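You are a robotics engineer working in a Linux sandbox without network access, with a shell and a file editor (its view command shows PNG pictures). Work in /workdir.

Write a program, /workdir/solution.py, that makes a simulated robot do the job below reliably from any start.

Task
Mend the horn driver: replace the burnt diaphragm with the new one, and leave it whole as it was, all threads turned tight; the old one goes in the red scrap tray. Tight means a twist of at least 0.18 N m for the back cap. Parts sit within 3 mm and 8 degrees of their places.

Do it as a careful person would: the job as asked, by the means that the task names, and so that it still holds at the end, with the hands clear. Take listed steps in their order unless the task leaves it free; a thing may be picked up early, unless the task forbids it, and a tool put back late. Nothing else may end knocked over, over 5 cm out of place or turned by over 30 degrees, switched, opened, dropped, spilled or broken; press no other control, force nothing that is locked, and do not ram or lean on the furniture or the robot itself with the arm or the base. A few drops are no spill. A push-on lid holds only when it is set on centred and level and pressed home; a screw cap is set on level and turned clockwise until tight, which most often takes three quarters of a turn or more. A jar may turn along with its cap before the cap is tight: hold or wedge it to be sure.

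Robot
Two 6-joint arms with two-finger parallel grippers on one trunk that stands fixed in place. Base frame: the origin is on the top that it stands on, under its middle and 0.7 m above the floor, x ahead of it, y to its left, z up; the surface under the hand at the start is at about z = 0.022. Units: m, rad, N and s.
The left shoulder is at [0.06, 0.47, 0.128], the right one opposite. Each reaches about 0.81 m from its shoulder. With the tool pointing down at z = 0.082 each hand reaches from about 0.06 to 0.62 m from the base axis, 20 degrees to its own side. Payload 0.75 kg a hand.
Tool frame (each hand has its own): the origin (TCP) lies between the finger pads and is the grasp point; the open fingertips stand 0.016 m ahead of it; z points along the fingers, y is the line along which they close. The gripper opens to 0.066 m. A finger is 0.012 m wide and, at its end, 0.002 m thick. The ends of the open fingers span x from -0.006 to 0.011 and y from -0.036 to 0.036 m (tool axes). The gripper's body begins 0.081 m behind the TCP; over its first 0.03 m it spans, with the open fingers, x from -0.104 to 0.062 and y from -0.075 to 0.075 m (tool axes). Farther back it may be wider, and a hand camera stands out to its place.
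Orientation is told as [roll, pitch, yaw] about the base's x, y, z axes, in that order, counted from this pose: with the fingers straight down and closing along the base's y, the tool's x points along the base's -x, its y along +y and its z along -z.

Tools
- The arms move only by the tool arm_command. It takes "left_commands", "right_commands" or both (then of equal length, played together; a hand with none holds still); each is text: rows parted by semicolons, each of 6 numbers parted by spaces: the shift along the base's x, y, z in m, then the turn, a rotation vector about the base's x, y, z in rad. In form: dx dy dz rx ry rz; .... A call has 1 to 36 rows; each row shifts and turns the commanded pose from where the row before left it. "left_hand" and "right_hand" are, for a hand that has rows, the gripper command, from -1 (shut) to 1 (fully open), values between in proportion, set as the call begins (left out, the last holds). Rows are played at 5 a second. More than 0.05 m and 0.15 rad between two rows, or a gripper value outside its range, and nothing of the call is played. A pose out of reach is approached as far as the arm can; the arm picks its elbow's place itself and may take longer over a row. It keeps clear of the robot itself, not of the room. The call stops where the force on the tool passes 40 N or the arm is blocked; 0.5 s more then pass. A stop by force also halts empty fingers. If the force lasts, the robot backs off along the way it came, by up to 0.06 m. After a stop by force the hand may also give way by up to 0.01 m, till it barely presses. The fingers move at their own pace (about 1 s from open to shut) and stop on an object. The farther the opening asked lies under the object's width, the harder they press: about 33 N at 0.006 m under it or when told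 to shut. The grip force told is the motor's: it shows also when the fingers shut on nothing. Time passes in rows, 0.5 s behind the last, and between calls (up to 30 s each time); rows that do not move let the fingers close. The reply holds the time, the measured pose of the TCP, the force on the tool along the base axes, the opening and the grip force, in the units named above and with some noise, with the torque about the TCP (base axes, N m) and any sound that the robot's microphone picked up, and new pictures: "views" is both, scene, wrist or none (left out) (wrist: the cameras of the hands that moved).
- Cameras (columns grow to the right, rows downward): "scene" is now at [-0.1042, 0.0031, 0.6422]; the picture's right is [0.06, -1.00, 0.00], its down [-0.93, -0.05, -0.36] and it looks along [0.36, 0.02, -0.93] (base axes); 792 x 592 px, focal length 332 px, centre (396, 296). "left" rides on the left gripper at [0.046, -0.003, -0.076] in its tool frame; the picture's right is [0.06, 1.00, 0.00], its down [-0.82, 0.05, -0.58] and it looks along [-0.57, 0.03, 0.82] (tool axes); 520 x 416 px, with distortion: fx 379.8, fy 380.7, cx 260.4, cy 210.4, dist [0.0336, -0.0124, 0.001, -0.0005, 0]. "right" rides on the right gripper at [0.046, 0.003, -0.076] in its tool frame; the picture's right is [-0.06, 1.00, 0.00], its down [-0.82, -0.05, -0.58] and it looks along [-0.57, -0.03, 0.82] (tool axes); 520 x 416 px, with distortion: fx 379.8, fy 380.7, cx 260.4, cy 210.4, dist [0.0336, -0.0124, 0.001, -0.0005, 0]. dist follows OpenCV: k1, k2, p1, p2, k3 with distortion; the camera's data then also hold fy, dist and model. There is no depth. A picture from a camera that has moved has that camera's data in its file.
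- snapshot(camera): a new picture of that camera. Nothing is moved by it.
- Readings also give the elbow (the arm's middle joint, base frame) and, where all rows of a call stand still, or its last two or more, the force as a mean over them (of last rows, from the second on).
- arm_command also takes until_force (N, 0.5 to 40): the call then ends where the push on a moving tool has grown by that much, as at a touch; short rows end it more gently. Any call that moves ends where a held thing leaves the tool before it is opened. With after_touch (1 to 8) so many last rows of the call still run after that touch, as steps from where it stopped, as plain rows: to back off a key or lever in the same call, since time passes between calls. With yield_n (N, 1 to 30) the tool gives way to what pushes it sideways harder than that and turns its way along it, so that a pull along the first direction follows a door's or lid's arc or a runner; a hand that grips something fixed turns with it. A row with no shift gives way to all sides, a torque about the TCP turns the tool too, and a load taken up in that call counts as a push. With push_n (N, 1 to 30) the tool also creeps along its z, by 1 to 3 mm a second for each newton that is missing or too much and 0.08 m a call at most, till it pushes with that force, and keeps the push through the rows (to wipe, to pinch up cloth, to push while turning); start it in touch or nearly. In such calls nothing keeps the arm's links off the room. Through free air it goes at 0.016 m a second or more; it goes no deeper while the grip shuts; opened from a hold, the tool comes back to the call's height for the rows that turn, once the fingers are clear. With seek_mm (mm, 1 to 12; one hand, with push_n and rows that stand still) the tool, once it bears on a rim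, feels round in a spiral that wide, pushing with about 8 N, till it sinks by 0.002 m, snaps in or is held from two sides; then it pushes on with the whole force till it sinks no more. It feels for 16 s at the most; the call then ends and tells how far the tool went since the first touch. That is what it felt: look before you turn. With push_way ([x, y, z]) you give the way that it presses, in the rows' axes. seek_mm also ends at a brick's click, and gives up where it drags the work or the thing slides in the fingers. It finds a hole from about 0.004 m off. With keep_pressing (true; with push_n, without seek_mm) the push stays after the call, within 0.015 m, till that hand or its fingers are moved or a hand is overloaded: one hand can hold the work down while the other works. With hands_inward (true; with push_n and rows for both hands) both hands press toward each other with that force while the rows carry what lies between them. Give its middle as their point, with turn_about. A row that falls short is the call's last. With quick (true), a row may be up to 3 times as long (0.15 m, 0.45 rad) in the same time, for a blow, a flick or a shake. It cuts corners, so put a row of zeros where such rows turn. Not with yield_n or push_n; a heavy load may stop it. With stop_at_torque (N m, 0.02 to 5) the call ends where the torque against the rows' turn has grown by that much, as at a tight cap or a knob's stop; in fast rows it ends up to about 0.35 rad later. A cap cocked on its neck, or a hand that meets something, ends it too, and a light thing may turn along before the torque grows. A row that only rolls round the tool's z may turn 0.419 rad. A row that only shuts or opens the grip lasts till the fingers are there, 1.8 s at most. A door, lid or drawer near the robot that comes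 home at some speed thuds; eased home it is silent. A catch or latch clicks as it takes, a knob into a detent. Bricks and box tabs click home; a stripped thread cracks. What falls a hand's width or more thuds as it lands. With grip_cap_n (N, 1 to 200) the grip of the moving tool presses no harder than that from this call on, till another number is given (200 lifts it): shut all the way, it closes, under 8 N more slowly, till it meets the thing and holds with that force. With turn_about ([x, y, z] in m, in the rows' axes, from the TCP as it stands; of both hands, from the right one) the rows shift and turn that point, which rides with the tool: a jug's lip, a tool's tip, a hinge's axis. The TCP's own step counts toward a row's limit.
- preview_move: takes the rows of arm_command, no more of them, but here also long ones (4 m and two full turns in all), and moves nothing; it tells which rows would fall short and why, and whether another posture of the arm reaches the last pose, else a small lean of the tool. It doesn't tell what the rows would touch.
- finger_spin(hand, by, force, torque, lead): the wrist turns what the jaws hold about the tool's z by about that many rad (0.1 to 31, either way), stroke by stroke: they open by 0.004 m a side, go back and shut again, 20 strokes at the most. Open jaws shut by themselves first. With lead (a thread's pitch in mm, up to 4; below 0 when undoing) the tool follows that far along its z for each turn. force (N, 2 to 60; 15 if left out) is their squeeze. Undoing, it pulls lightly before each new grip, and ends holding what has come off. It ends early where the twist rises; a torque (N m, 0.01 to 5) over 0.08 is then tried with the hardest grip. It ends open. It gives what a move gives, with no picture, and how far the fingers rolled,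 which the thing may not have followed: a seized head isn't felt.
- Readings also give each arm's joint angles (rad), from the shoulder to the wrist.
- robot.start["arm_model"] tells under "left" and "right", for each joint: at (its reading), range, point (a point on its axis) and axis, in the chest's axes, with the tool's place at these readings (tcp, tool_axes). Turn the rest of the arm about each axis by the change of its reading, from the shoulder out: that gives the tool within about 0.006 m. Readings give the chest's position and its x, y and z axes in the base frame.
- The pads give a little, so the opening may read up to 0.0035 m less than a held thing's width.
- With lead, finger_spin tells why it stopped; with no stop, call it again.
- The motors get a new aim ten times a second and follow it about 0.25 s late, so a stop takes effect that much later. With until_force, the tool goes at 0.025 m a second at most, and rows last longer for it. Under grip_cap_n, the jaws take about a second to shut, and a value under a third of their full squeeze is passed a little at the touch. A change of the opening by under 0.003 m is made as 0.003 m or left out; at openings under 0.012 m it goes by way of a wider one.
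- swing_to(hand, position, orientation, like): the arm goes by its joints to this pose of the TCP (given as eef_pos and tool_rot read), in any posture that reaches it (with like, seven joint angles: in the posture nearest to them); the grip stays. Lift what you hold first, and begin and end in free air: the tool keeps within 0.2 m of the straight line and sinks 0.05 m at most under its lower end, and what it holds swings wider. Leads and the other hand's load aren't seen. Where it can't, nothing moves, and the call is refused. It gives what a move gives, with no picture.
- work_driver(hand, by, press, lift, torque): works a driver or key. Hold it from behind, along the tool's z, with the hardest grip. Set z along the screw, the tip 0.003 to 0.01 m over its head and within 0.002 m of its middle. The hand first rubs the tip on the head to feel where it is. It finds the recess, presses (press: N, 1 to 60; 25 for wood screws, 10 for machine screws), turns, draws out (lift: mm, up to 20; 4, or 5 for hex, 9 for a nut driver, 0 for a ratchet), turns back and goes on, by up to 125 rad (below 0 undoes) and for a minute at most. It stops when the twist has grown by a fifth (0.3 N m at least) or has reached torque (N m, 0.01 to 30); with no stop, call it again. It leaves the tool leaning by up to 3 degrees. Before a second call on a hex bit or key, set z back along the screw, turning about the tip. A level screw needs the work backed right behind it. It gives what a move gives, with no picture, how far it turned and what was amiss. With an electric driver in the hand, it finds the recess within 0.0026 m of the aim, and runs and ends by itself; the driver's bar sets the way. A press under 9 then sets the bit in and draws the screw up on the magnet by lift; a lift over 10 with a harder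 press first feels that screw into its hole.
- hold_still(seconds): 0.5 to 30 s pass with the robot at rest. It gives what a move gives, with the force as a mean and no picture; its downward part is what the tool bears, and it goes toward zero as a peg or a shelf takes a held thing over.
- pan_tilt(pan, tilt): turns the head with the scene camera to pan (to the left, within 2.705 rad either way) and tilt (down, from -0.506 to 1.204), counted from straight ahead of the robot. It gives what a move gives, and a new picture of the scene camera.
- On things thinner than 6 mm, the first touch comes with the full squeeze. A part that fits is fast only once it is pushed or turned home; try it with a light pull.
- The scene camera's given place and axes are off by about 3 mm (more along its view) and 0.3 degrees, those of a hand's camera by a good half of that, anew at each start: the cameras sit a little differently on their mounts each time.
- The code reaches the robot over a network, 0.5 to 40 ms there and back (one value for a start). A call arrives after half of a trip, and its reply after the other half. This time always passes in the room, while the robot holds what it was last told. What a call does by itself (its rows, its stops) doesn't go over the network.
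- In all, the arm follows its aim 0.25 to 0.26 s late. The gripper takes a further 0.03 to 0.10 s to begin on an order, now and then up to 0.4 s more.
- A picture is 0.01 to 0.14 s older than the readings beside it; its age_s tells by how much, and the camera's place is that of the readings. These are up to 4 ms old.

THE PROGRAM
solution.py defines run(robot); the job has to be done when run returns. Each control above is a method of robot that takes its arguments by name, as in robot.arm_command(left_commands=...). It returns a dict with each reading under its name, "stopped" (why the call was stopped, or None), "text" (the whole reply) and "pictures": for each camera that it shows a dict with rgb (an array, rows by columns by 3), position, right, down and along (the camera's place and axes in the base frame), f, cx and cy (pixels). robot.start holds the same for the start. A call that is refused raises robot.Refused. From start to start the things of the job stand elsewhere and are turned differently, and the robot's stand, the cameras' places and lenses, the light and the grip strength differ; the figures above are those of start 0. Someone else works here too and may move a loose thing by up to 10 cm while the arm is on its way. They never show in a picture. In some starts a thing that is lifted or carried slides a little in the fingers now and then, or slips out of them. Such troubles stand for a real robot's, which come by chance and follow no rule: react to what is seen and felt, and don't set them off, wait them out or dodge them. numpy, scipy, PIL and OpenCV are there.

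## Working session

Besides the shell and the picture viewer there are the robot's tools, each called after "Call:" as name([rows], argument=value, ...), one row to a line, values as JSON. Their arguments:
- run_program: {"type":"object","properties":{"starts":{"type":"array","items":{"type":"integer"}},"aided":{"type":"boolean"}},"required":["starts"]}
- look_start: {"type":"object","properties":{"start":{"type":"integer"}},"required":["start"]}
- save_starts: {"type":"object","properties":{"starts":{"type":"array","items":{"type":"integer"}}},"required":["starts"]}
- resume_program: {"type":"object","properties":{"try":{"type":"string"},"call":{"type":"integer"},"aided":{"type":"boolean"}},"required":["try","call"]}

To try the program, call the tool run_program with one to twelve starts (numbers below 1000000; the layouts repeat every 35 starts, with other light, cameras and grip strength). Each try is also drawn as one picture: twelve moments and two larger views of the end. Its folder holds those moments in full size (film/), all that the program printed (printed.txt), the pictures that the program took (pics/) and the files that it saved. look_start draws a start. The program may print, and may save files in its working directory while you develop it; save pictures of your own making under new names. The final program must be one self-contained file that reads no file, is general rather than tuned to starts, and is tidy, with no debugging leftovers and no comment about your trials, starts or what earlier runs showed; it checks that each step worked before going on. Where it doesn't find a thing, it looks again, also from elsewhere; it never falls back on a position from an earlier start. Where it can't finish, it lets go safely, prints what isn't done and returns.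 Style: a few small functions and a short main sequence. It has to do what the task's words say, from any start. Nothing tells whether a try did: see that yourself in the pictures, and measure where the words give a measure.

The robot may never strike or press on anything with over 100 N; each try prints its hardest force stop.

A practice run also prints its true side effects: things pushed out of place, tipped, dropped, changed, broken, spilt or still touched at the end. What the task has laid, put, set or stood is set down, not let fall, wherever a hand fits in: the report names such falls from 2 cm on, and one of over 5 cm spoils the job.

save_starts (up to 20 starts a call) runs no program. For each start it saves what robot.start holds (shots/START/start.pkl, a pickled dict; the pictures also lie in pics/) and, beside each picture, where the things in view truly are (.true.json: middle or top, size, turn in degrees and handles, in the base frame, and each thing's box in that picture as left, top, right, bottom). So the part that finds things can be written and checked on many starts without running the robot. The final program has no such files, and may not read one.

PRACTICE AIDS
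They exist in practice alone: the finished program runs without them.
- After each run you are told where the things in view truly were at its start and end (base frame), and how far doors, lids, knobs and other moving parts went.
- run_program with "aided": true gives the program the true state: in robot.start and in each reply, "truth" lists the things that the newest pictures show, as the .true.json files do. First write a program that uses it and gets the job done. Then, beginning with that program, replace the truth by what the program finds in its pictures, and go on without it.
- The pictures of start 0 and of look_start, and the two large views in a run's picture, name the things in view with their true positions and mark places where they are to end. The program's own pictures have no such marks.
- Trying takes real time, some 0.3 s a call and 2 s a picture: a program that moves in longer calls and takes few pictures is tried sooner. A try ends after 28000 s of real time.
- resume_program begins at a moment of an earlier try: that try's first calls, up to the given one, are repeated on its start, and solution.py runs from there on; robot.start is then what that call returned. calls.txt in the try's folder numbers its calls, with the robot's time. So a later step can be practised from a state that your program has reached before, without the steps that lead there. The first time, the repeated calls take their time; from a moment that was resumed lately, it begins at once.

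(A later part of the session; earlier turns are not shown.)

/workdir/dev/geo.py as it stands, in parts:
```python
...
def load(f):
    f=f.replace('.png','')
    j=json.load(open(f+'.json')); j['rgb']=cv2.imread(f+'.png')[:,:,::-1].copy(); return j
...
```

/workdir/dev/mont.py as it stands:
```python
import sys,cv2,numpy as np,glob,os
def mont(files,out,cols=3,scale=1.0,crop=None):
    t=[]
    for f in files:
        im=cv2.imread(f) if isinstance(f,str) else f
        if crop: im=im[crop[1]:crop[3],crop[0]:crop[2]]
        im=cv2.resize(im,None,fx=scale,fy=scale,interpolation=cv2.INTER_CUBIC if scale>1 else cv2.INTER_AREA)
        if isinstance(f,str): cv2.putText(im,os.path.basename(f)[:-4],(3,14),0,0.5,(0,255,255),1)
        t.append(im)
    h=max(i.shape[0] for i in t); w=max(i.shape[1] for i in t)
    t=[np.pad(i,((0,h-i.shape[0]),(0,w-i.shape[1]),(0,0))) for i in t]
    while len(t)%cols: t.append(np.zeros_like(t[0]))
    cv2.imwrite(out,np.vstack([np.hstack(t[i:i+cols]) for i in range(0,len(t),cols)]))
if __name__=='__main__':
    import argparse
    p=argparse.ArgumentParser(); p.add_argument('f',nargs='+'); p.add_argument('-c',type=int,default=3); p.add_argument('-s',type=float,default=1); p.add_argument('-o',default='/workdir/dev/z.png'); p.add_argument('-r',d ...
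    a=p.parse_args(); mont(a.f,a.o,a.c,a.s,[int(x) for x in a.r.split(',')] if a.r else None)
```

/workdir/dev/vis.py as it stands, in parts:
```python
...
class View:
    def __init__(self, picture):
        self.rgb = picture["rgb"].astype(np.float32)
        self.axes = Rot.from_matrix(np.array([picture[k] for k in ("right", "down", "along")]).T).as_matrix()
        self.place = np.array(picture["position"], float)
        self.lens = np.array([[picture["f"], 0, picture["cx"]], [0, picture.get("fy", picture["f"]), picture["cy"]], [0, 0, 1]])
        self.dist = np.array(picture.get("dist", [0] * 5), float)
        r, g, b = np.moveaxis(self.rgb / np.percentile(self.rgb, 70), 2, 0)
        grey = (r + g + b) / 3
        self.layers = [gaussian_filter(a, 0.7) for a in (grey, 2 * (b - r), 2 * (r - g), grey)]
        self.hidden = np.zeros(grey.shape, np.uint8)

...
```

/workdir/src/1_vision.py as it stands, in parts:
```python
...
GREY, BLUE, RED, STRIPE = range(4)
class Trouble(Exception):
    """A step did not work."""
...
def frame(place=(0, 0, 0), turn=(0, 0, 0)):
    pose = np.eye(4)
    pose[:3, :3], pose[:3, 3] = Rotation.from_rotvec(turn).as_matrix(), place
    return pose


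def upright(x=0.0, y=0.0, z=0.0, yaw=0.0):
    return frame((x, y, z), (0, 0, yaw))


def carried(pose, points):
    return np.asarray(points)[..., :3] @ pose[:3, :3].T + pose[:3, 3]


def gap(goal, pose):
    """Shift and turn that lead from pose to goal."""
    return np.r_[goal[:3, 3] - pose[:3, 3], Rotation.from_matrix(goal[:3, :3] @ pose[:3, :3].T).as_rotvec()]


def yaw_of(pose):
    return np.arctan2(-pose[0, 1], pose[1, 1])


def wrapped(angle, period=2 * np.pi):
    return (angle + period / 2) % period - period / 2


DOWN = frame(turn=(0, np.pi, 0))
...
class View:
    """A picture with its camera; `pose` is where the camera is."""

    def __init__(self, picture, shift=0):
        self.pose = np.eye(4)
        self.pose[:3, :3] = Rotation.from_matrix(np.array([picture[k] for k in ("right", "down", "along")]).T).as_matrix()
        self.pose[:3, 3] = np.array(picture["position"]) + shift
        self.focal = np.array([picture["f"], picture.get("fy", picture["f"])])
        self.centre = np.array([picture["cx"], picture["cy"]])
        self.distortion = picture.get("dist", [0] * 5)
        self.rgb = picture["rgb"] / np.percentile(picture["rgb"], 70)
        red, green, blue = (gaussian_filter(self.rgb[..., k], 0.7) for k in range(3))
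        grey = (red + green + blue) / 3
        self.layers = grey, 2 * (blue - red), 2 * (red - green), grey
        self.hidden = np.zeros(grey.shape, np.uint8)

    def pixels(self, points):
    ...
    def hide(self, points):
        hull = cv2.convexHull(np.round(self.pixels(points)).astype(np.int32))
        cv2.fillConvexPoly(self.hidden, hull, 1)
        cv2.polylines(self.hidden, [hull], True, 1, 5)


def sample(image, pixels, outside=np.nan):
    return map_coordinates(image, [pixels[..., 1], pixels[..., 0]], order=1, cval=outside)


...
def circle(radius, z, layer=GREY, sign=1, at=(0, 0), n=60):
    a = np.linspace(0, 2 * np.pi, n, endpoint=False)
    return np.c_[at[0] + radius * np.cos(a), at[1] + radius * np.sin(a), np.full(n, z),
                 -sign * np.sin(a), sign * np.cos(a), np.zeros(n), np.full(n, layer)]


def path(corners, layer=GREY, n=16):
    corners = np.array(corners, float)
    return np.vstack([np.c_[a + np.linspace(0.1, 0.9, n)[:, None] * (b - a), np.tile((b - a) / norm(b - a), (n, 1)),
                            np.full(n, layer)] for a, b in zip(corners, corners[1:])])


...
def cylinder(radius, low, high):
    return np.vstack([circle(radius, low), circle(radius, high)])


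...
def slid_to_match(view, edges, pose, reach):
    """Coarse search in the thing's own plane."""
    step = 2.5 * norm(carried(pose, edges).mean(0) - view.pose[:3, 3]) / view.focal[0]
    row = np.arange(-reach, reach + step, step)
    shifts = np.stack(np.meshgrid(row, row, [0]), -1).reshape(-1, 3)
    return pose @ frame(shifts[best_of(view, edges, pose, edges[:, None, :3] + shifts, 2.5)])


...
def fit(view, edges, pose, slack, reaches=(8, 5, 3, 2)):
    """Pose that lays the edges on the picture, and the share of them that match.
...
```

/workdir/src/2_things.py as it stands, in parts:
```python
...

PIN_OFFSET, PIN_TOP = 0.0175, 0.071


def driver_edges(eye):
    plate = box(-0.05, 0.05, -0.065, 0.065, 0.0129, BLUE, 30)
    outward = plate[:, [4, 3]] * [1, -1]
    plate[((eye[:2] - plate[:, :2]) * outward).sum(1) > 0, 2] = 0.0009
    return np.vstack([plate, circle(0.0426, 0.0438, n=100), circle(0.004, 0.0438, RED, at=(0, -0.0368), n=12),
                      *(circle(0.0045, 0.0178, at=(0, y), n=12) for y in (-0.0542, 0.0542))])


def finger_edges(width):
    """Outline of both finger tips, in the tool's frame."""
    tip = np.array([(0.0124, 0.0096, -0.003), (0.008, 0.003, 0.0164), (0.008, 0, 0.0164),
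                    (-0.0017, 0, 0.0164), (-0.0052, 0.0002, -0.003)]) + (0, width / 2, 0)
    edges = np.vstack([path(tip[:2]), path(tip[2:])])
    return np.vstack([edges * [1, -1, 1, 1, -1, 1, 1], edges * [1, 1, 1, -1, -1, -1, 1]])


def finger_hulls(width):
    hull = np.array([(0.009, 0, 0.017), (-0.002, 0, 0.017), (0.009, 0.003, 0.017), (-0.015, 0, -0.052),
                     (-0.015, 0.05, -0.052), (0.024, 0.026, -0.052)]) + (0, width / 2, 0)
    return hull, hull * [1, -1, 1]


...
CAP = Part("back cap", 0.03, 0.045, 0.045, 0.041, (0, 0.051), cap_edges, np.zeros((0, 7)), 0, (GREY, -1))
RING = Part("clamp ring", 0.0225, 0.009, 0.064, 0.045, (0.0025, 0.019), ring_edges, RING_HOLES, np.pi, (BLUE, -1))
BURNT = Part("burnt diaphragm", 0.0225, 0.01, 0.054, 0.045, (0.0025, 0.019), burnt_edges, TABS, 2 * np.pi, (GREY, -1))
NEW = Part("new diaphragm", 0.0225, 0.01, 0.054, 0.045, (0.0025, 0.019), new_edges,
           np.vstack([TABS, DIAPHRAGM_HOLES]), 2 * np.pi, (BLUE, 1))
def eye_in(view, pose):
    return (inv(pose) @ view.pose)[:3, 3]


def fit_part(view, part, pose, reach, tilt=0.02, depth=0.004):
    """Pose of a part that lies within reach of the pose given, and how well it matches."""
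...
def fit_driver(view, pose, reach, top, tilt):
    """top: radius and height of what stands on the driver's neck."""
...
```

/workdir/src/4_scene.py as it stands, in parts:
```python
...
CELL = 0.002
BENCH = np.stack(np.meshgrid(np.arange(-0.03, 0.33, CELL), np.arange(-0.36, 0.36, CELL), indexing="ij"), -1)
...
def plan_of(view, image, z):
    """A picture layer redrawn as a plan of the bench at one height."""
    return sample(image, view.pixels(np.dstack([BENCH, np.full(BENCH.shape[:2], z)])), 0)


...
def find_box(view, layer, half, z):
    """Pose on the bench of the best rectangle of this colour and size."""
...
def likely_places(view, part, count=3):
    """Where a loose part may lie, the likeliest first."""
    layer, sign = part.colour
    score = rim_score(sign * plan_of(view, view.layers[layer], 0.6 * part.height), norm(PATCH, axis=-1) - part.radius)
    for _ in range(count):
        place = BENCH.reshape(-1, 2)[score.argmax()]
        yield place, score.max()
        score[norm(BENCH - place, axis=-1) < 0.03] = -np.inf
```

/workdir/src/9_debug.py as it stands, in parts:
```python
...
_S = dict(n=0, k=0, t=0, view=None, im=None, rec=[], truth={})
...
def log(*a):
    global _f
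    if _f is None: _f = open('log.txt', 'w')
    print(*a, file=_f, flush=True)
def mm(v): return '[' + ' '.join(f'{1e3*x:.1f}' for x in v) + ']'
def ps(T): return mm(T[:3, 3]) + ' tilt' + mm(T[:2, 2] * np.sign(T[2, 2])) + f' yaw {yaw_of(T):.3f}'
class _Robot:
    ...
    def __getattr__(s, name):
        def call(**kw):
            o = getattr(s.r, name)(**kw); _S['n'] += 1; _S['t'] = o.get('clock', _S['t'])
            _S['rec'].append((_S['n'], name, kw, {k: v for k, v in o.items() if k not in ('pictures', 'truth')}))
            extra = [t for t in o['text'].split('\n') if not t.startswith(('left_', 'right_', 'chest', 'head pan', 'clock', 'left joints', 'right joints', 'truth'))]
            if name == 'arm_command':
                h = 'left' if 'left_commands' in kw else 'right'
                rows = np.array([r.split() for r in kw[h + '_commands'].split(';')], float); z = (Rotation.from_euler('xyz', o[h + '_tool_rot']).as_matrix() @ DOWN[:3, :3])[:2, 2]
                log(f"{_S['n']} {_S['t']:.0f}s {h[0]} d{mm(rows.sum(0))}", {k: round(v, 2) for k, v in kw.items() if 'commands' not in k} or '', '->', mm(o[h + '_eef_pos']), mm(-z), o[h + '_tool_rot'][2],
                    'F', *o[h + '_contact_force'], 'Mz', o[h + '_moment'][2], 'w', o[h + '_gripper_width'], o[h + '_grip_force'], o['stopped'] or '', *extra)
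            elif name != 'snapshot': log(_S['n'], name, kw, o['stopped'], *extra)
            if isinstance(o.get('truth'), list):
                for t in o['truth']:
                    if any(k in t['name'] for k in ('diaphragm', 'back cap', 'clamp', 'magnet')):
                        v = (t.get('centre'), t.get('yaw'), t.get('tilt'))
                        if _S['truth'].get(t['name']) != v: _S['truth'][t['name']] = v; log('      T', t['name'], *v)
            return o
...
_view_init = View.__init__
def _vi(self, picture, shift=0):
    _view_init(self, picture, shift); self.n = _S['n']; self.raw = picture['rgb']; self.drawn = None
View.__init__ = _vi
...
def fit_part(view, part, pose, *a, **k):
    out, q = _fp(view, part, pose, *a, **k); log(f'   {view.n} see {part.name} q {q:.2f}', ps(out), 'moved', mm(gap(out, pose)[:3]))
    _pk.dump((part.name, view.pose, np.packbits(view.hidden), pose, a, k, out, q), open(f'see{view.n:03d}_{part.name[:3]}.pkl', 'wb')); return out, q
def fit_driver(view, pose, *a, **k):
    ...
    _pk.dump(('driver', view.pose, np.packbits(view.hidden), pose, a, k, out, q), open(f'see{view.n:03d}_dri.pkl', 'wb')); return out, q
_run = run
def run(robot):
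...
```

View /workdir/dev/z.png

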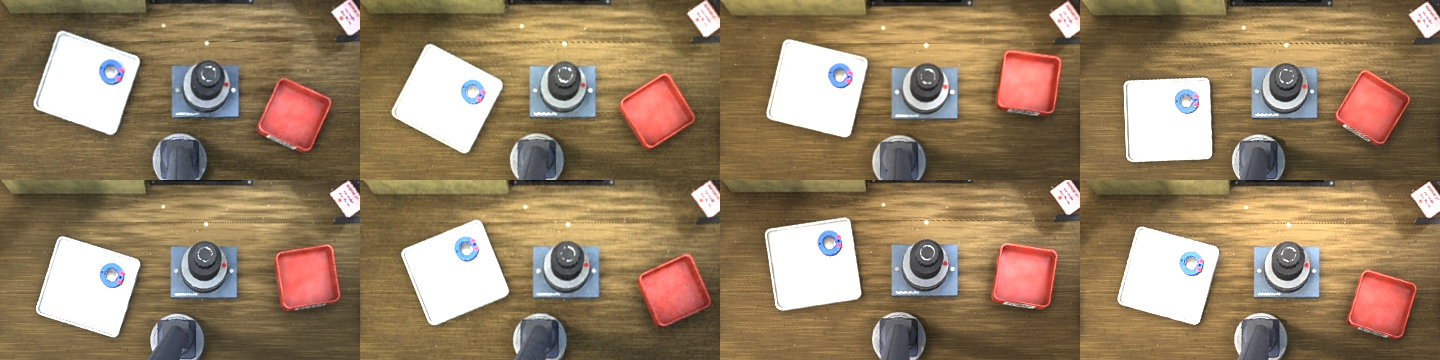

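```bash
cd /workdir; cat > src/3_arm.py <<'E'


# ---------------------------------------------------------------- the arms

JOINTS = [0, 1, 3, 4, 5, 6]
FRICTION = np.array([1.5, 11, 4, 0.5, 1, 1]) / 1000         # how far each joint trails its aim, rad
SCATTER = np.array([0.3, 1.2, 0.7, 0.6, 0.6, 0.15]) / 1000  # error that moving a sticky joint brings, m
WEIGHTS = np.array([1, 1, 0.7, 0.06, 0.06, 0.03])           # what errors of shift and turn count for
OPEN = 0.066
STILL = np.zeros(6)


def split(twist, pace):
    count = int(min(32, 1 + max(norm(twist[:3]) / pace, norm(twist[3:]) / 0.13)))
    return [twist / count] * count


class Arm:
    """One arm. `reading` is the tool's pose by the motors, `pose` the same as corrected by its camera."""

    def __init__(self, robot, side):
        self.robot, self.side = robot, side
        self.model = robot.start["arm_model"][side]
        self.outward = 1 if side == "left" else -1
        self.aim = DOWN[:3, :3]
        self.offset, self.skew = np.zeros(3), np.eye(4)
        self.mount, self.mount_match = np.zeros(3), 0
        self.read(robot.start)

    def read(self, reply):
        turn = Rotation.from_euler("xyz", reply[self.side + "_tool_rot"]).as_rotvec()
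        self.reading = frame(reply[self.side + "_eef_pos"], turn) @ DOWN
        self.angles = np.array(reply[self.side + "_joint angles"])
        self.width = reply[self.side + "_gripper_width"]
        self.stopped = reply["stopped"]

    @property
    def pose(self):
        return placed(self.skew @ self.reading, self.reading[:3, 3] + self.offset)

    def correct(self, seen, true):
        """Learn the readings' error from a thing whose true pose is known."""
        pose = true @ inv(seen) @ self.pose
        self.offset, self.skew = pose[:3, 3] - self.reading[:3, 3], placed(pose @ inv(self.reading), 0)

    def twist_to(self, goal):
        return gap(placed(self.skew.T @ goal, goal[:3, 3] - self.offset), self.reading)

    def send(self, rows, opening=None, **options):
        if opening is not None:
            options[self.side + "_hand"] = 2 * opening / OPEN - 1
        options[self.side + "_commands"] = "; ".join(" ".join(f"{v:.5f}" for v in row) for row in rows)
        self.read(self.robot.arm_command(**options))
        for row in rows:
            self.aim = Rotation.from_rotvec(row[3:]).as_matrix() @ self.aim

    def jacobian(self):
        pose, axes, points = np.eye(4), [], []
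        for j in JOINTS:
            axes.append(pose[:3, :3] @ self.model["axis"][j])
            points.append(carried(pose, self.model["point"][j]))
            pose = frame(points[-1], axes[-1] * (self.angles[j] - self.model["at"][j])) @ frame(-points[-1]) @ pose
        return np.vstack([np.cross(axes, carried(pose, self.model["tcp"]) - points).T, np.transpose(axes)])

    def plan(self, goal):
        """Joint steps toward a pose, leaving out joints that would add more error than they take away."""
        effect, miss = WEIGHTS[:, None] * self.jacobian(), WEIGHTS * self.twist_to(goal)
        plans = [np.linalg.lstsq(effect * used, miss, rcond=None)[0] * used for used in product((0, 1), repeat=6)]
        return min(plans, key=lambda steps: norm(effect @ steps - miss) ** 2 + norm(SCATTER[steps != 0]) ** 2)

    def lead(self, steps):
        """How far the aim must run ahead before these joints follow."""
        return self.jacobian() @ (np.sign(steps) * FRICTION)

    def travel(self, goal):
        """A long straight move. Every move leaves the joints unstrained, so that they don't creep later."""
        twist = self.twist_to(goal)
        self.send(split(twist, 0.025))
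        self.send([-self.lead(np.linalg.solve(self.jacobian(), twist))])

    def move(self, goal, pace=0.005):
        """A short straight move with the joints' friction taken up."""
        steps = self.plan(goal)
        self.send([self.lead(steps), *split(self.jacobian() @ steps, pace), STILL, -self.lead(steps)])

    def settle(self, goal, tries=6):
        """Move, and correct by the readings for as long as that helps."""
        for _ in range(tries):
            if self.plan(goal)[:5].any() or abs(self.twist_to(goal)[5]) > 0.01:
                self.move(goal)

    def roll(self, angle, rise=0.0, pace=0.4, **options):
        """Turn about the wrist's own axis, anticlockwise as seen from above."""
        count = int(abs(angle) / pace) + 1
        self.send([np.r_[-self.aim[:, 2] * rise, -self.aim[:, 2] * angle] / count] * count + [STILL], **options)

    def grip(self, opening, force=200):
        self.send([STILL] * 4, opening, grip_cap_n=force)

    def yaw(self):
        return yaw_of(self.pose)

    def easy_yaw(self, pose):
        """The yaw at which the wrist is in the middle of its range."""
        x, y = pose[:2, 3] - self.model["point"][0][:2]
        return np.arctan2(y, x)

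    def lift(self, height):
        self.move(frame((0, 0, height)) @ self.pose)

    def go_over(self, goal, height):
        """Reach a pose from above, crossing the bench with the TCP at this height or higher."""
        height = max(height, goal[2, 3])
        if norm(gap(goal, self.pose)[:2]) > 0.02:
            if self.pose[2, 3] < height - 0.01:
                self.lift(height - self.pose[2, 3])
            self.travel(placed(goal, (*goal[:2, 3], height)))
        if norm(gap(goal, self.pose)[:3]) > 0.04:
            self.travel(frame((0, 0, 0.01)) @ goal)
        self.settle(goal, 3)

    def park(self):
        """Up and to the side, out of the head's view of the bench."""
        goal = upright(0.17, 0.26 * self.outward, 0.26, -self.outward * np.pi / 2) @ DOWN
        if norm(gap(goal, self.pose)[:3]) > 0.03:
            clear = 0.26 if self.pose[0, 3] > 0.28 else 0.15
            if self.pose[2, 3] < clear - 0.01:
                self.lift(clear - self.pose[2, 3])
            self.travel(goal)

    def look(self):
        """A wrist picture with the fingers masked; their outline tells how the camera sits on its mount."""
        view = View(self.robot.snapshot(camera=self.side)["pictures"][self.side])
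        if self.mount_match < 0.9 and self.width > OPEN - 0.001:
            edges = finger_edges(self.width)
            seen, match = fit(view, edges, slid_to_match(view, edges, self.reading, 0.007), [0.004] * 3 + [0] * 3, (10, 6, 3, 2))
            if match > self.mount_match:
                self.mount, self.mount_match = (inv(seen) @ self.reading)[:3, 3], match
        view.pose = self.pose @ frame(self.mount) @ inv(self.reading) @ view.pose
        for hull in finger_hulls(self.width):
            view.hide(carried(self.pose, hull))
        return view
E
python - <<'E'
s=open('src/1_vision.py').read()
s=s.replace('''def carried(''','''def placed(pose, place):
    pose = pose.copy()
    pose[:3, 3] = place
    return pose


def carried(''')
s=s.replace("def __init__(self, picture, shift=0):","def __init__(self, picture):").replace('np.array(picture["position"]) + shift','picture["position"]')
open('src/1_vision.py','w').write(s)
s=open('src/9_debug.py').read()
s=s.replace("def _vi(self, picture, shift=0):","def _vi(self, picture):").replace("_view_init(self, picture, shift); self.n","_view_init(self, picture); self.pic = picture; self.n")
s=s.replace("view.pose, np.packbits(view.hidden), pose","view.pic, view.pose, np.packbits(view.hidden), pose")
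s=s.replace("_run = run","""def _trace(cls, name):
    f = getattr(cls, name)
    def g(self, *a, **k):
        log('##', name, *[getattr(x, 'name', getattr(x, 'side', '')) for x in a])
        try: return f(self, *a, **k)
        except Trouble as e: log('!! TROUBLE in', name, e); raise
    setattr(cls, name, g)
if 'Job' in globals():
    for _n in ('survey', 'unscrew', 'pick', 'set_aside', 'scrap', 'seat', 'tighten', 'recover', 'let_go', 'search'):
        if hasattr(Job, _n): _trace(Job, _n)
_settle = Arm.settle
def _st(self, goal, tries=6):
    _settle(self, goal, tries); log('   miss', mm(gap(goal, self.pose)), 'at', mm(self.pose[:3, 3]))
Arm.settle = _st
_run = run""")
s=s.replace("'grip_cap_n'","'N'").replace("{k: round(v, 2) for k, v in kw.items() if 'commands' not in k} or ''","*[f'{k[-4:]}={v:.2f}' for k, v in kw.items() if 'commands' not in k]")
open('src/9_debug.py','w').write(s)
s=open('src/4_scene.py').read()
s=s.replace("0.6 * part.height","part.height")
s+='''

def bare_wood(view):
    """Plan of where the bench top shows its own colour."""
    colour = np.dstack([plan_of(view, gaussian_filter(view.rgb[..., k], 1.5), 0) for k in range(3)]) + 1e-3
    tint = colour / colour.sum(-1, keepdims=True)
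    other = norm(tint - np.median(tint, axis=(0, 1)), axis=-1) > 0.035
    return cv2.morphologyEx(other.astype(np.uint8), cv2.MORPH_OPEN, np.ones((7, 7))) == 0
'''
open('src/4_scene.py','w').write(s)
E
cat > src/5_job.py <<'E'


# ---------------------------------------------------------------- the job

PITCH = 0.002
STROKE = 5.2
CAP_FREE = CAP.seat + 0.006     # height of the cap's rim when its thread has run out
TIGHT = 0.25                    # twist to finish with, N m


def grip_pose(part, pose, yaw, above=0.0):
    side, height = part.grip
    return upright(*pose[:3, 3], yaw) @ frame((side, 0, height + above)) @ DOWN


class Job:
    def __init__(self, robot):
        self.robot = robot
        self.left, self.right = Arm(robot, "left"), Arm(robot, "right")
        self.driver = self.tray = self.wood = None
        self.stack = [BURNT, RING, CAP]     # what sits on the driver
        self.lying = {}                     # loose parts and their poses
        self.held = None                    # pose of the part in hand, in the tool's frame

    def survey(self):
        """Clear the view and find the driver, the scrap tray and the free bench."""
        self.left.park()
        self.right.park()
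        view = View(self.robot.pan_tilt(pan=0.0, tilt=1.2)["pictures"]["scene"])
        plate = find_box(view, BLUE, (0.05, 0.065), 0.0129)
        dot = max((0, np.pi), key=lambda a: sample(view.layers[RED], view.pixels(carried(plate @ upright(yaw=a), RED_DOT))).max())
        driver, match = fit(view, driver_edges(eye_in(view, plate @ upright(yaw=dot))), plate @ upright(yaw=dot), [0.005, 0.005, 0, 0, 0, 0.1], (3, 2))
        log('scene driver', ps(driver), match)
        self.driver, self.tray = driver, find_box(view, RED, (0.055, 0.055), 0.025)
        self.wood = bare_wood(view)
        return view

    def see_driver(self, arm, reach=0.004, tilt=0.003, holding=None):
        """Take a wrist picture and correct the arm's readings by the driver in it."""
        view = arm.look()
        shown = view.hidden.copy()
        if holding:
            view.hide(carried(arm.pose @ self.held, cylinder(holding.radius + 0.001, 0, holding.height - 0.014 * (holding is CAP))))
        top = (0.031, 0.082) if CAP in self.stack else (0.025, 0.054 + 0.01 * len(self.stack))
        seen, match = fit_driver(view, self.driver, reach, top, tilt)
        if match < 0.5:
            raise Trouble("the driver is not where it was")
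        arm.correct(seen, self.driver)
        view.pose, view.hidden = self.driver @ inv(seen) @ view.pose, shown
        return view

    def over_driver(self, arm):
        arm.go_over(self.driver @ upright(z=0.165, yaw=arm.easy_yaw(self.driver) - yaw_of(self.driver)) @ DOWN, 0.16)
        return self.see_driver(arm, 0.025, 0.1)

    def see(self, view, part, pose, reach=0.004, **slack):
        pose, match = fit_part(view, part, pose, reach, **slack)
        if match < 0.55:
            raise Trouble(f"the {part.name} is not where it should be")
        return pose

    def take_cap(self, arm, yaw, height):
        """Grip the cap on the driver's axis; tells the height of its rim."""
        height = self.see(self.see_driver(arm), CAP, self.driver @ upright(z=height))[2, 3]
        arm.settle(grip_pose(CAP, self.driver @ upright(z=height), yaw))
        arm.grip(0.03)
        return height

    def unscrew(self):
        arm = self.right
        self.over_driver(arm)
        arm.roll(-STROKE / 2)
        yaw, height = arm.yaw(), CAP.seat
        arm.settle(grip_pose(CAP, self.driver @ upright(z=height), yaw, 0.025), 3)
        for _ in range(8):
            height = self.take_cap(arm, yaw, height)
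            left = (CAP_FREE - height) / PITCH * 2 * np.pi + 2
            angle = min(left, STROKE)
            arm.roll(angle)
            arm.grip(OPEN)
            if left <= STROKE:
                arm.lift(0.02)
                arm.roll(STROKE / 2 - angle)
                return
            arm.roll(-angle)
        raise Trouble("the back cap does not come loose")

    def pick(self, part):
        """Grip a part and lift it clear; tells by which arm."""
        on_driver = part in self.stack
        pose = self.driver @ upright(z=CAP_FREE if part is CAP else part.seat) if on_driver else self.lying[part]
        arm = self.left if pose[1, 3] > self.driver[1, 3] + 0.07 else self.right
        yaw = arm.easy_yaw(pose)
        for above, reach in ((0.06, 0.025), (0.02, 0.005), (0, 0.003)):
            goal = grip_pose(part, pose, yaw, above)
            arm.go_over(goal, 0.15) if above else arm.settle(goal)
            if on_driver:
                self.see(self.see_driver(arm, reach, 0.1 if above > 0.03 else 0.003), part, pose)
            else:
                pose = self.see(arm.look(), part, pose, reach, depth=0.01, tilt=0.04)
        arm.settle(grip_pose(part, pose, yaw))
        arm.grip(0.03, 200 if part is CAP else 15)
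        if abs(arm.width - part.width) > 0.004:
            raise Trouble(f"missed the {part.name}")
        self.held = inv(arm.pose) @ pose
        arm.lift(PIN_TOP + 0.015 - pose[2, 3] if on_driver else 0.03)
        self.lying.pop(part, None)
        if on_driver:
            self.stack.remove(part)
        self.check_hold(arm, part, arm.look())
        return arm

    def check_hold(self, arm, part, view):
        self.held = inv(arm.pose) @ self.see(view, part, arm.pose @ self.held, 0.006, tilt=0.04)

    def carry(self, arm, part, place, yaw):
        """Bring the part's underside to a place, level, with the hand at this yaw."""
        turn = yaw + yaw_of(arm.pose @ self.held) - arm.yaw()
        goal = upright(*place, turn) @ inv(self.held)
        arm.go_over(goal, goal[2, 3] - place[2] + PIN_TOP + 0.018)

    def set_down(self, arm, part, place):
        yaw = arm.easy_yaw(frame(place))
        self.carry(arm, part, place + (0, 0, 0.03), yaw)
        self.check_hold(arm, part, arm.look())
        pose = placed(arm.pose @ self.held, place)
        arm.move(frame((0, 0, -0.001)) @ pose @ inv(self.held))
        arm.grip(0.06)
        arm.lift(0.035)
        arm.grip(OPEN)
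        self.lying[part] = self.see(arm.look(), part, pose, 0.01, depth=0.01, tilt=0.04)

    def set_aside(self, arm, part):
        free = self.wood.copy()
        for other, pose in self.lying.items():
            free &= norm(BENCH - pose[:2, 3], axis=-1) > other.radius
        room = np.minimum(distance_transform_edt(np.pad(free, 1))[1:-1, 1:-1] * CELL, 0.058)
        wish = self.driver[:2, 3] + (0.1, 0.03 * arm.outward)
        spot = BENCH.reshape(-1, 2)[(room - 0.1 * norm(BENCH - wish, axis=-1)).argmax()]
        log('spot', spot)
        self.set_down(arm, part, np.r_[spot, 0])

    def scrap(self, arm, part):
        self.set_down(arm, part, np.r_[self.tray[:2, 3], 0.004])
        arm.park()

    def seat(self, arm, part):
        """Line the part up over the neck, lower it and let go."""
        now = yaw_of(arm.pose @ self.held) - arm.yaw() + arm.easy_yaw(self.driver)
        turn = now + wrapped(yaw_of(self.driver) - now, part.period) if part.period else now
        target = upright(*self.driver[:2, 3], CAP_FREE if part is CAP else part.seat, turn)

        def tool(z):
            return placed(target, (*target[:2, 3], z)) @ inv(self.held)

        arm.go_over(tool(0.1), 0.12)
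        self.check_hold(arm, part, self.see_driver(arm, 0.025, 0.1, part))
        for _ in range(5):
            arm.settle(tool(PIN_TOP + 0.006))
            self.check_hold(arm, part, self.see_driver(arm, holding=part))
            miss = gap(tool(PIN_TOP + 0.006), arm.pose)
            log('   LINEUP', mm(gap(target, arm.pose @ self.held)))
            if norm(gap(target, arm.pose @ self.held)[:2]) < 0.0008 and abs(miss[5]) < 0.02:
                break
        arm.move(tool(target[2, 3] - 0.001), 0.003)
        self.check_hold(arm, part, self.see_driver(arm, holding=part))
        log('   DOWN', mm(gap(target, arm.pose @ self.held)))
        arm.grip(OPEN)
        self.stack.append(part)
        arm.lift(0.025)
        pose = self.see(self.see_driver(arm), part, target, tilt=0.05)
        log('   SEATED', mm(gap(target, pose)))
        if part is NEW:
            arm.park()

    def tighten(self):
        arm = self.right
        arm.roll(STROKE / 2)
        yaw, height = arm.yaw(), CAP_FREE
        for _ in range(8):
            height = self.take_cap(arm, yaw, height)
            free = np.clip((height - CAP.seat) / PITCH * 2 * np.pi - 1.5, 0, STROKE)
            log('   CAP', height, free)
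            if free > 0.3:
                arm.roll(-free, -free / (2 * np.pi) * PITCH)
            if free < STROKE - 1:
                for k in range(16):
                    arm.roll(-0.15, pace=0.06)
                    if abs(_S['rec'][-1][3]['right_moment'][2]) > 0.35: break
                arm.grip(OPEN); self.see(self.see_driver(arm), CAP, self.driver @ upright(z=CAP.seat))
                return
            arm.grip(OPEN)
            arm.roll(free)


def run(robot):
    job = Job(robot)
    try:
        view = job.survey()
        job.lying[NEW] = upright(*next(likely_places(view, NEW))[0], 0.005)
        job.unscrew()
        for part, put in ((CAP, job.set_aside), (RING, job.set_aside), (BURNT, job.scrap), (NEW, job.seat), (RING, job.seat), (CAP, job.seat)):
            put(job.pick(part), part)
        job.tighten()
        job.right.park()
    except Trouble as trouble:
        print("Not done:", trouble)
E
python - <<'E'
s=open('/workdir/src/2_things.py').read()
s=s.replace("PIN_OFFSET, PIN_TOP = 0.0175, 0.071\n","PIN_OFFSET, PIN_TOP = 0.0175, 0.071\nRED_DOT = circle(0.004, 0.0438, RED, at=(0, -0.0368), n=12)\n")
s=s.replace("circle(0.0426, 0.0438, n=100), circle(0.004, 0.0438, RED, at=(0, -0.0368), n=12),","circle(0.0426, 0.0438, n=100), RED_DOT,")
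open('/workdir/src/2_things.py','w').write(s)
E
cat > dev/build.sh <<'E'
cd /workdir; cat src/[1-5]_*.py src/9_debug.py > solution.py; python -c "import solution"
E
sh dev/build.sh
cat > dev/q10.py <<'E'
import sys,pickle,json,time; sys.path.insert(0,'dev')
exec(''.join(open(f'src/{f}.py').read() for f in('1_vision','2_things','3_arm','4_scene')))
from mont import mont
ims=[]
for s in range(0,35,3):
    o=pickle.load(open(f'shots/{s}/start.pkl','rb')); v=View(o['pictures']['scene'])
    im=np.clip(np.dstack([plan_of(v,v.rgb[...,k],0) for k in(2,1,0)])*120,0,255).astype(np.uint8); w=bare_wood(v); im[~w,1]=255; ims.append(im[::-1,::-1].copy())
mont(ims,'dev/z.png',4)
E
python dev/q10.py
```

```text
(no output)
```

View /workdir/dev/z.png

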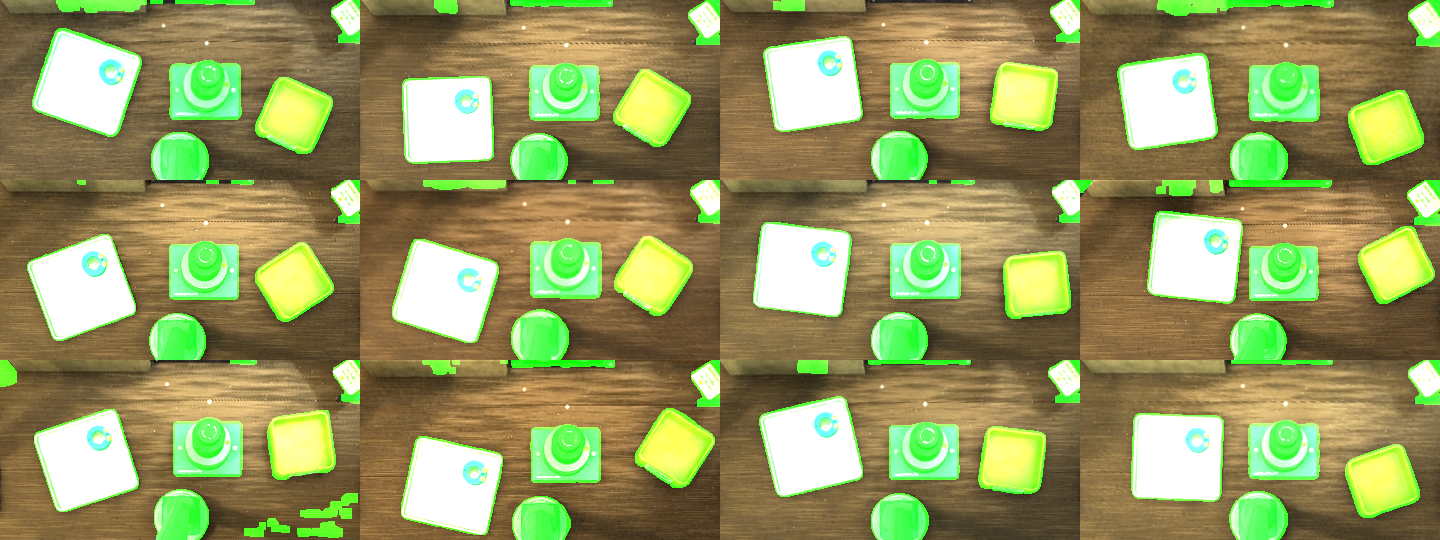

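```bash
cd /workdir; ls; wc -l src/*.py; cat src/1_vision.py src/2_things.py
```

```text
dev
pics
runs
shots
solution.py
src
start0
  193 src/1_vision.py
   98 src/2_things.py
  142 src/3_arm.py
   51 src/4_scene.py
  207 src/5_job.py
   71 src/9_debug.py
  762 total
"""Replace a horn driver's diaphragm: cap off, clamp ring off, swap, ring on, cap tight."""
from dataclasses import dataclass
from itertools import product
from typing import Callable

import cv2
import numpy as np
from numpy.linalg import inv, norm
from scipy.ndimage import distance_transform_edt, gaussian_filter, map_coordinates
from scipy.optimize import least_squares
from scipy.spatial.transform import Rotation

GREY, BLUE, RED, STRIPE = range(4)


class Trouble(Exception):
    """A step did not work."""


# ---------------------------------------------------------------- poses (4 x 4 matrices)

def frame(place=(0, 0, 0), turn=(0, 0, 0)):
    pose = np.eye(4)
    pose[:3, :3], pose[:3, 3] = Rotation.from_rotvec(turn).as_matrix(), place
    return pose


def upright(x=0.0, y=0.0, z=0.0, yaw=0.0):
    return frame((x, y, z), (0, 0, yaw))


def placed(pose, place):
    pose = pose.copy()
    pose[:3, 3] = place
    return pose


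def carried(pose, points):
    return np.asarray(points)[..., :3] @ pose[:3, :3].T + pose[:3, 3]


def gap(goal, pose):
    """Shift and turn that lead from pose to goal."""
    return np.r_[goal[:3, 3] - pose[:3, 3], Rotation.from_matrix(goal[:3, :3] @ pose[:3, :3].T).as_rotvec()]


def yaw_of(pose):
    return np.arctan2(-pose[0, 1], pose[1, 1])


def wrapped(angle, period=2 * np.pi):
    return (angle + period / 2) % period - period / 2


DOWN = frame(turn=(0, np.pi, 0))


# ---------------------------------------------------------------- pictures

class View:
    """A picture with its camera; `pose` is where the camera is."""

    def __init__(self, picture):
        self.pose = np.eye(4)
        self.pose[:3, :3] = Rotation.from_matrix(np.array([picture[k] for k in ("right", "down", "along")]).T).as_matrix()
        self.pose[:3, 3] = picture["position"]
        self.focal = np.array([picture["f"], picture.get("fy", picture["f"])])
        self.centre = np.array([picture["cx"], picture["cy"]])
        self.distortion = picture.get("dist", [0] * 5)
        self.rgb = picture["rgb"] / np.percentile(picture["rgb"], 70)
        red, green, blue = (gaussian_filter(self.rgb[..., k], 0.7) for k in range(3))
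        grey = (red + green + blue) / 3
        self.layers = grey, 2 * (blue - red), 2 * (red - green), grey
        self.hidden = np.zeros(grey.shape, np.uint8)

    def pixels(self, points):
        local = carried(inv(self.pose), points)
        x, y = np.moveaxis(local[..., :2] / np.maximum(local[..., 2:], 0.005), -1, 0)
        k1, k2, p1, p2, _ = self.distortion
        r = np.minimum(x * x + y * y, 2)
        scale = 1 + r * (k1 + r * k2)
        bent = x * scale + 2 * p1 * x * y + p2 * (r + 2 * x * x), y * scale + p1 * (r + 2 * y * y) + 2 * p2 * x * y
        return np.stack(bent, -1) * self.focal + self.centre

    def hide(self, points):
        hull = cv2.convexHull(np.round(self.pixels(points)).astype(np.int32))
        cv2.fillConvexPoly(self.hidden, hull, 1)
        cv2.polylines(self.hidden, [hull], True, 1, 5)


def sample(image, pixels, outside=np.nan):
    return map_coordinates(image, [pixels[..., 1], pixels[..., 0]], order=1, cval=outside)


# An edge model has one row per point: place, direction, colour layer. The layer is higher to the left.

def circle(radius, z, layer=GREY, sign=1, at=(0, 0), n=60):
    a = np.linspace(0, 2 * np.pi, n, endpoint=False)
    return np.c_[at[0] + radius * np.cos(a), at[1] + radius * np.sin(a), np.full(n, z),
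                 -sign * np.sin(a), sign * np.cos(a), np.zeros(n), np.full(n, layer)]


def path(corners, layer=GREY, n=16):
    corners = np.array(corners, float)
    return np.vstack([np.c_[a + np.linspace(0.1, 0.9, n)[:, None] * (b - a), np.tile((b - a) / norm(b - a), (n, 1)),
                            np.full(n, layer)] for a, b in zip(corners, corners[1:])])


def box(x0, x1, y0, y1, z, layer, n):
    return path([(x1, y0, z), (x1, y1, z), (x0, y1, z), (x0, y0, z), (x1, y0, z)], layer, n)


def cylinder(radius, low, high):
    return np.vstack([circle(radius, low), circle(radius, high)])


def outline(radius, low, high, eye, layer, sign):
    """A cylinder's silhouette: the foot on the side of the eye, the top on the other."""
    edges = circle(radius, high, layer, sign)
    edges[edges[:, :2] @ eye[:2] > radius ** 2, 2] = low
    return edges


def edge_pixels(view, edges, pose):
    at = view.pixels(carried(pose, edges))
    along = view.pixels(carried(pose, edges[:, :3] + 1e-4 * edges[:, 3:6])) - at
    return at, along[:, ::-1] * [1, -1] / norm(along, axis=1, keepdims=True)


def contrast(view, edges, at, normal, spread):
    """Step in brightness across each edge at several trial pixels; NaN where it can't be seen."""
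    steps = np.zeros(at.shape[:-1])
    for layer in np.unique(edges[:, 6]).astype(int):
        k = edges[:, 6] == layer
        image, across = view.layers[layer], spread * normal[k, None]
        if layer == STRIPE:
            beside = np.maximum(sample(image, at[k] + 2.5 * across), sample(image, at[k] - 2.5 * across))
            steps[k] = sample(image, at[k]) - beside
        else:
            steps[k] = sample(image, at[k] + across) - sample(image, at[k] - across)
    return np.where(sample(view.hidden, at, 1) > 0, np.nan, steps)


def best_of(view, edges, pose, trials, spread):
    """Index of the trial (a copy of the edges' points, moved) that matches the picture best."""
    normal = edge_pixels(view, edges, pose)[1]
    steps = contrast(view, edges, view.pixels(carried(pose, trials)), normal, spread)
    return np.nan_to_num(np.clip(steps, -0.3, 0.3)).mean(0).argmax()


def slid_to_match(view, edges, pose, reach):
    """Coarse search in the thing's own plane."""
    step = 2.5 * norm(carried(pose, edges).mean(0) - view.pose[:3, 3]) / view.focal[0]
    row = np.arange(-reach, reach + step, step)
    shifts = np.stack(np.meshgrid(row, row, [0]), -1).reshape(-1, 3)
    return pose @ frame(shifts[best_of(view, edges, pose, edges[:, None, :3] + shifts, 2.5)])


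def spun_to_match(view, edges, pose):
    """Coarse search round the thing's own axis."""
    def score(trial):
        at, normal = edge_pixels(view, edges, trial)
        return np.nan_to_num(np.clip(contrast(view, edges, at[:, None], normal, 2), -0.4, 0.4)).sum()
    return max((pose @ upright(yaw=a) for a in np.arange(0, 2 * np.pi, 0.05)), key=score)


def fit(view, edges, pose, slack, reaches=(8, 5, 3, 2)):
    """Pose that lays the edges on the picture, and the share of them that match.

    slack: expected error of the pose given, as shift and turn in the thing's own axes.
    """
    slack, middle = np.array(slack, float), frame((0, 0, edges[:, 2].mean()))
    pivot, back = pose @ middle, inv(middle)

    def posed(x):
        return pivot @ frame(x[:3] * slack[:3], x[3:] * slack[3:]) @ back

    x = np.zeros(6)
    for reach in reaches:
        at, normal = edge_pixels(view, edges, posed(x))
        offsets = np.arange(-reach, reach + 0.1, 0.25)
        steps = contrast(view, edges, at[:, None] + normal[:, None] * offsets[:, None], normal, 1.0)
        seen = ~np.isnan(steps).any(1)
        peak = np.nan_to_num(steps).argmax(1)
        good = seen & (steps.max(1) > 0.05) & (peak > 0) & (peak < len(offsets) - 1)
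        found = (at + normal * offsets[peak, None])[good]

        def misses(x):
            return np.r_[((view.pixels(carried(posed(x), edges[good])) - found) * normal[good]).sum(1), x]

        result = least_squares(misses, x, loss="cauchy", f_scale=0.3 * reach)
        x = result.x
    return posed(x), np.sum(abs(result.fun[:-6]) < 1.0) / max(seen.sum(), 0.25 * len(edges))


# ---------------------------------------------------------------- the things
# Origins lie in the middle of the underside; red marks and the thick pin lie toward -y.

PIN_OFFSET, PIN_TOP = 0.0175, 0.071
RED_DOT = circle(0.004, 0.0438, RED, at=(0, -0.0368), n=12)


def driver_edges(eye):
    plate = box(-0.05, 0.05, -0.065, 0.065, 0.0129, BLUE, 30)
    outward = plate[:, [4, 3]] * [1, -1]
    plate[((eye[:2] - plate[:, :2]) * outward).sum(1) > 0, 2] = 0.0009
    return np.vstack([plate, circle(0.0426, 0.0438, n=100), RED_DOT,
                      *(circle(0.0045, 0.0178, at=(0, y), n=12) for y in (-0.0542, 0.0542))])


def finger_edges(width):
    """Outline of both finger tips, in the tool's frame."""
    tip = np.array([(0.0124, 0.0096, -0.003), (0.008, 0.003, 0.0164), (0.008, 0, 0.0164),
                    (-0.0017, 0, 0.0164), (-0.0052, 0.0002, -0.003)]) + (0, width / 2, 0)
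    edges = np.vstack([path(tip[:2]), path(tip[2:])])
    return np.vstack([edges * [1, -1, 1, 1, -1, 1, 1], edges * [1, 1, 1, -1, -1, -1, 1]])


def finger_hulls(width):
    hull = np.array([(0.009, 0, 0.017), (-0.002, 0, 0.017), (0.009, 0.003, 0.017), (-0.015, 0, -0.052),
                     (-0.015, 0.05, -0.052), (0.024, 0.026, -0.052)]) + (0, width / 2, 0)
    return hull, hull * [1, -1, 1]


def cap_edges(eye):
    return np.vstack([circle(0.012, 0.045, STRIPE), outline(0.03, 0, 0.031, eye, GREY, -1)])


def ring_edges(eye):
    return np.vstack([outline(0.0225, 0, 0.009, eye, BLUE, -1), circle(0.0135, 0.009, BLUE)])


def new_edges(eye):
    return np.vstack([outline(0.0225, 0, 0.01, eye, BLUE, 1), circle(0.0125, 0.01, BLUE, -1)])


def burnt_edges(eye):
    return outline(0.0225, 0, 0.01, eye, GREY, -1)


RING_HOLES = np.vstack([circle(0.0023, 0.009, GREY, -1, (0, y), 12) for y in (-PIN_OFFSET, PIN_OFFSET)])
TABS = np.vstack([box(x - 0.0025, x + 0.0025, -0.022, -0.0145, 0.01, RED, 4) for x in (-0.008, 0.008)])
DIAPHRAGM_HOLES = np.vstack([circle(0.0025, 0.01, BLUE, -1, (0, -PIN_OFFSET), 12),
                             circle(0.0017, 0.01, BLUE, -1, (0, PIN_OFFSET), 12)])


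@dataclass(eq=False)
class Part:
    name: str
    radius: float
    height: float
    seat: float             # height of its underside when it sits on the driver
    width: float            # where it is gripped
    grip: tuple             # the TCP in its frame: to the side of the camera's opposite, and up
    edges: Callable         # round edges, as seen from a point
    marks: np.ndarray       # edges that show how it is turned
    period: float           # turn after which it looks the same
    colour: tuple           # layer and sign by which it stands out from the bench


CAP = Part("back cap", 0.03, 0.045, 0.045, 0.041, (0, 0.051), cap_edges, np.zeros((0, 7)), 0, (GREY, -1))
RING = Part("clamp ring", 0.0225, 0.009, 0.064, 0.045, (0.0025, 0.019), ring_edges, RING_HOLES, np.pi, (BLUE, -1))
BURNT = Part("burnt diaphragm", 0.0225, 0.01, 0.054, 0.045, (0.0025, 0.019), burnt_edges, TABS, 2 * np.pi, (GREY, -1))
NEW = Part("new diaphragm", 0.0225, 0.01, 0.054, 0.045, (0.0025, 0.019), new_edges,
           np.vstack([TABS, DIAPHRAGM_HOLES]), 2 * np.pi, (BLUE, 1))


def eye_in(view, pose):
    return (inv(pose) @ view.pose)[:3, 3]


def fit_part(view, part, pose, reach, tilt=0.02, depth=0.004):
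    """Pose of a part that lies within reach of the pose given, and how well it matches."""
    pose = slid_to_match(view, part.edges(eye_in(view, pose)), pose, reach)
    edges = part.edges(eye_in(view, pose))
    pose, match = fit(view, edges, pose, [0.005, 0.005, depth, tilt, tilt, 0])
    if not part.period:
        return pose, match
    pose = spun_to_match(view, part.marks, pose)
    edges = np.vstack([part.edges(eye_in(view, pose)), part.marks])
    return fit(view, edges, pose, [0.005, 0.005, depth, tilt, tilt, 0.1], (3, 2))


def fit_driver(view, pose, reach, top, tilt):
    """top: radius and height of what stands on the driver's neck."""
    edges, shown = driver_edges(eye_in(view, pose)), view.hidden.copy()
    pose = slid_to_match(view, edges, pose, reach)
    view.hide(carried(pose, cylinder(top[0], 0.045, top[1])))
    result = fit(view, edges, pose, [0.02, 0.02, 0.01, tilt, tilt, 0.1], (12, 8, 5, 3, 2))
    view.hidden = shown
    return result
```

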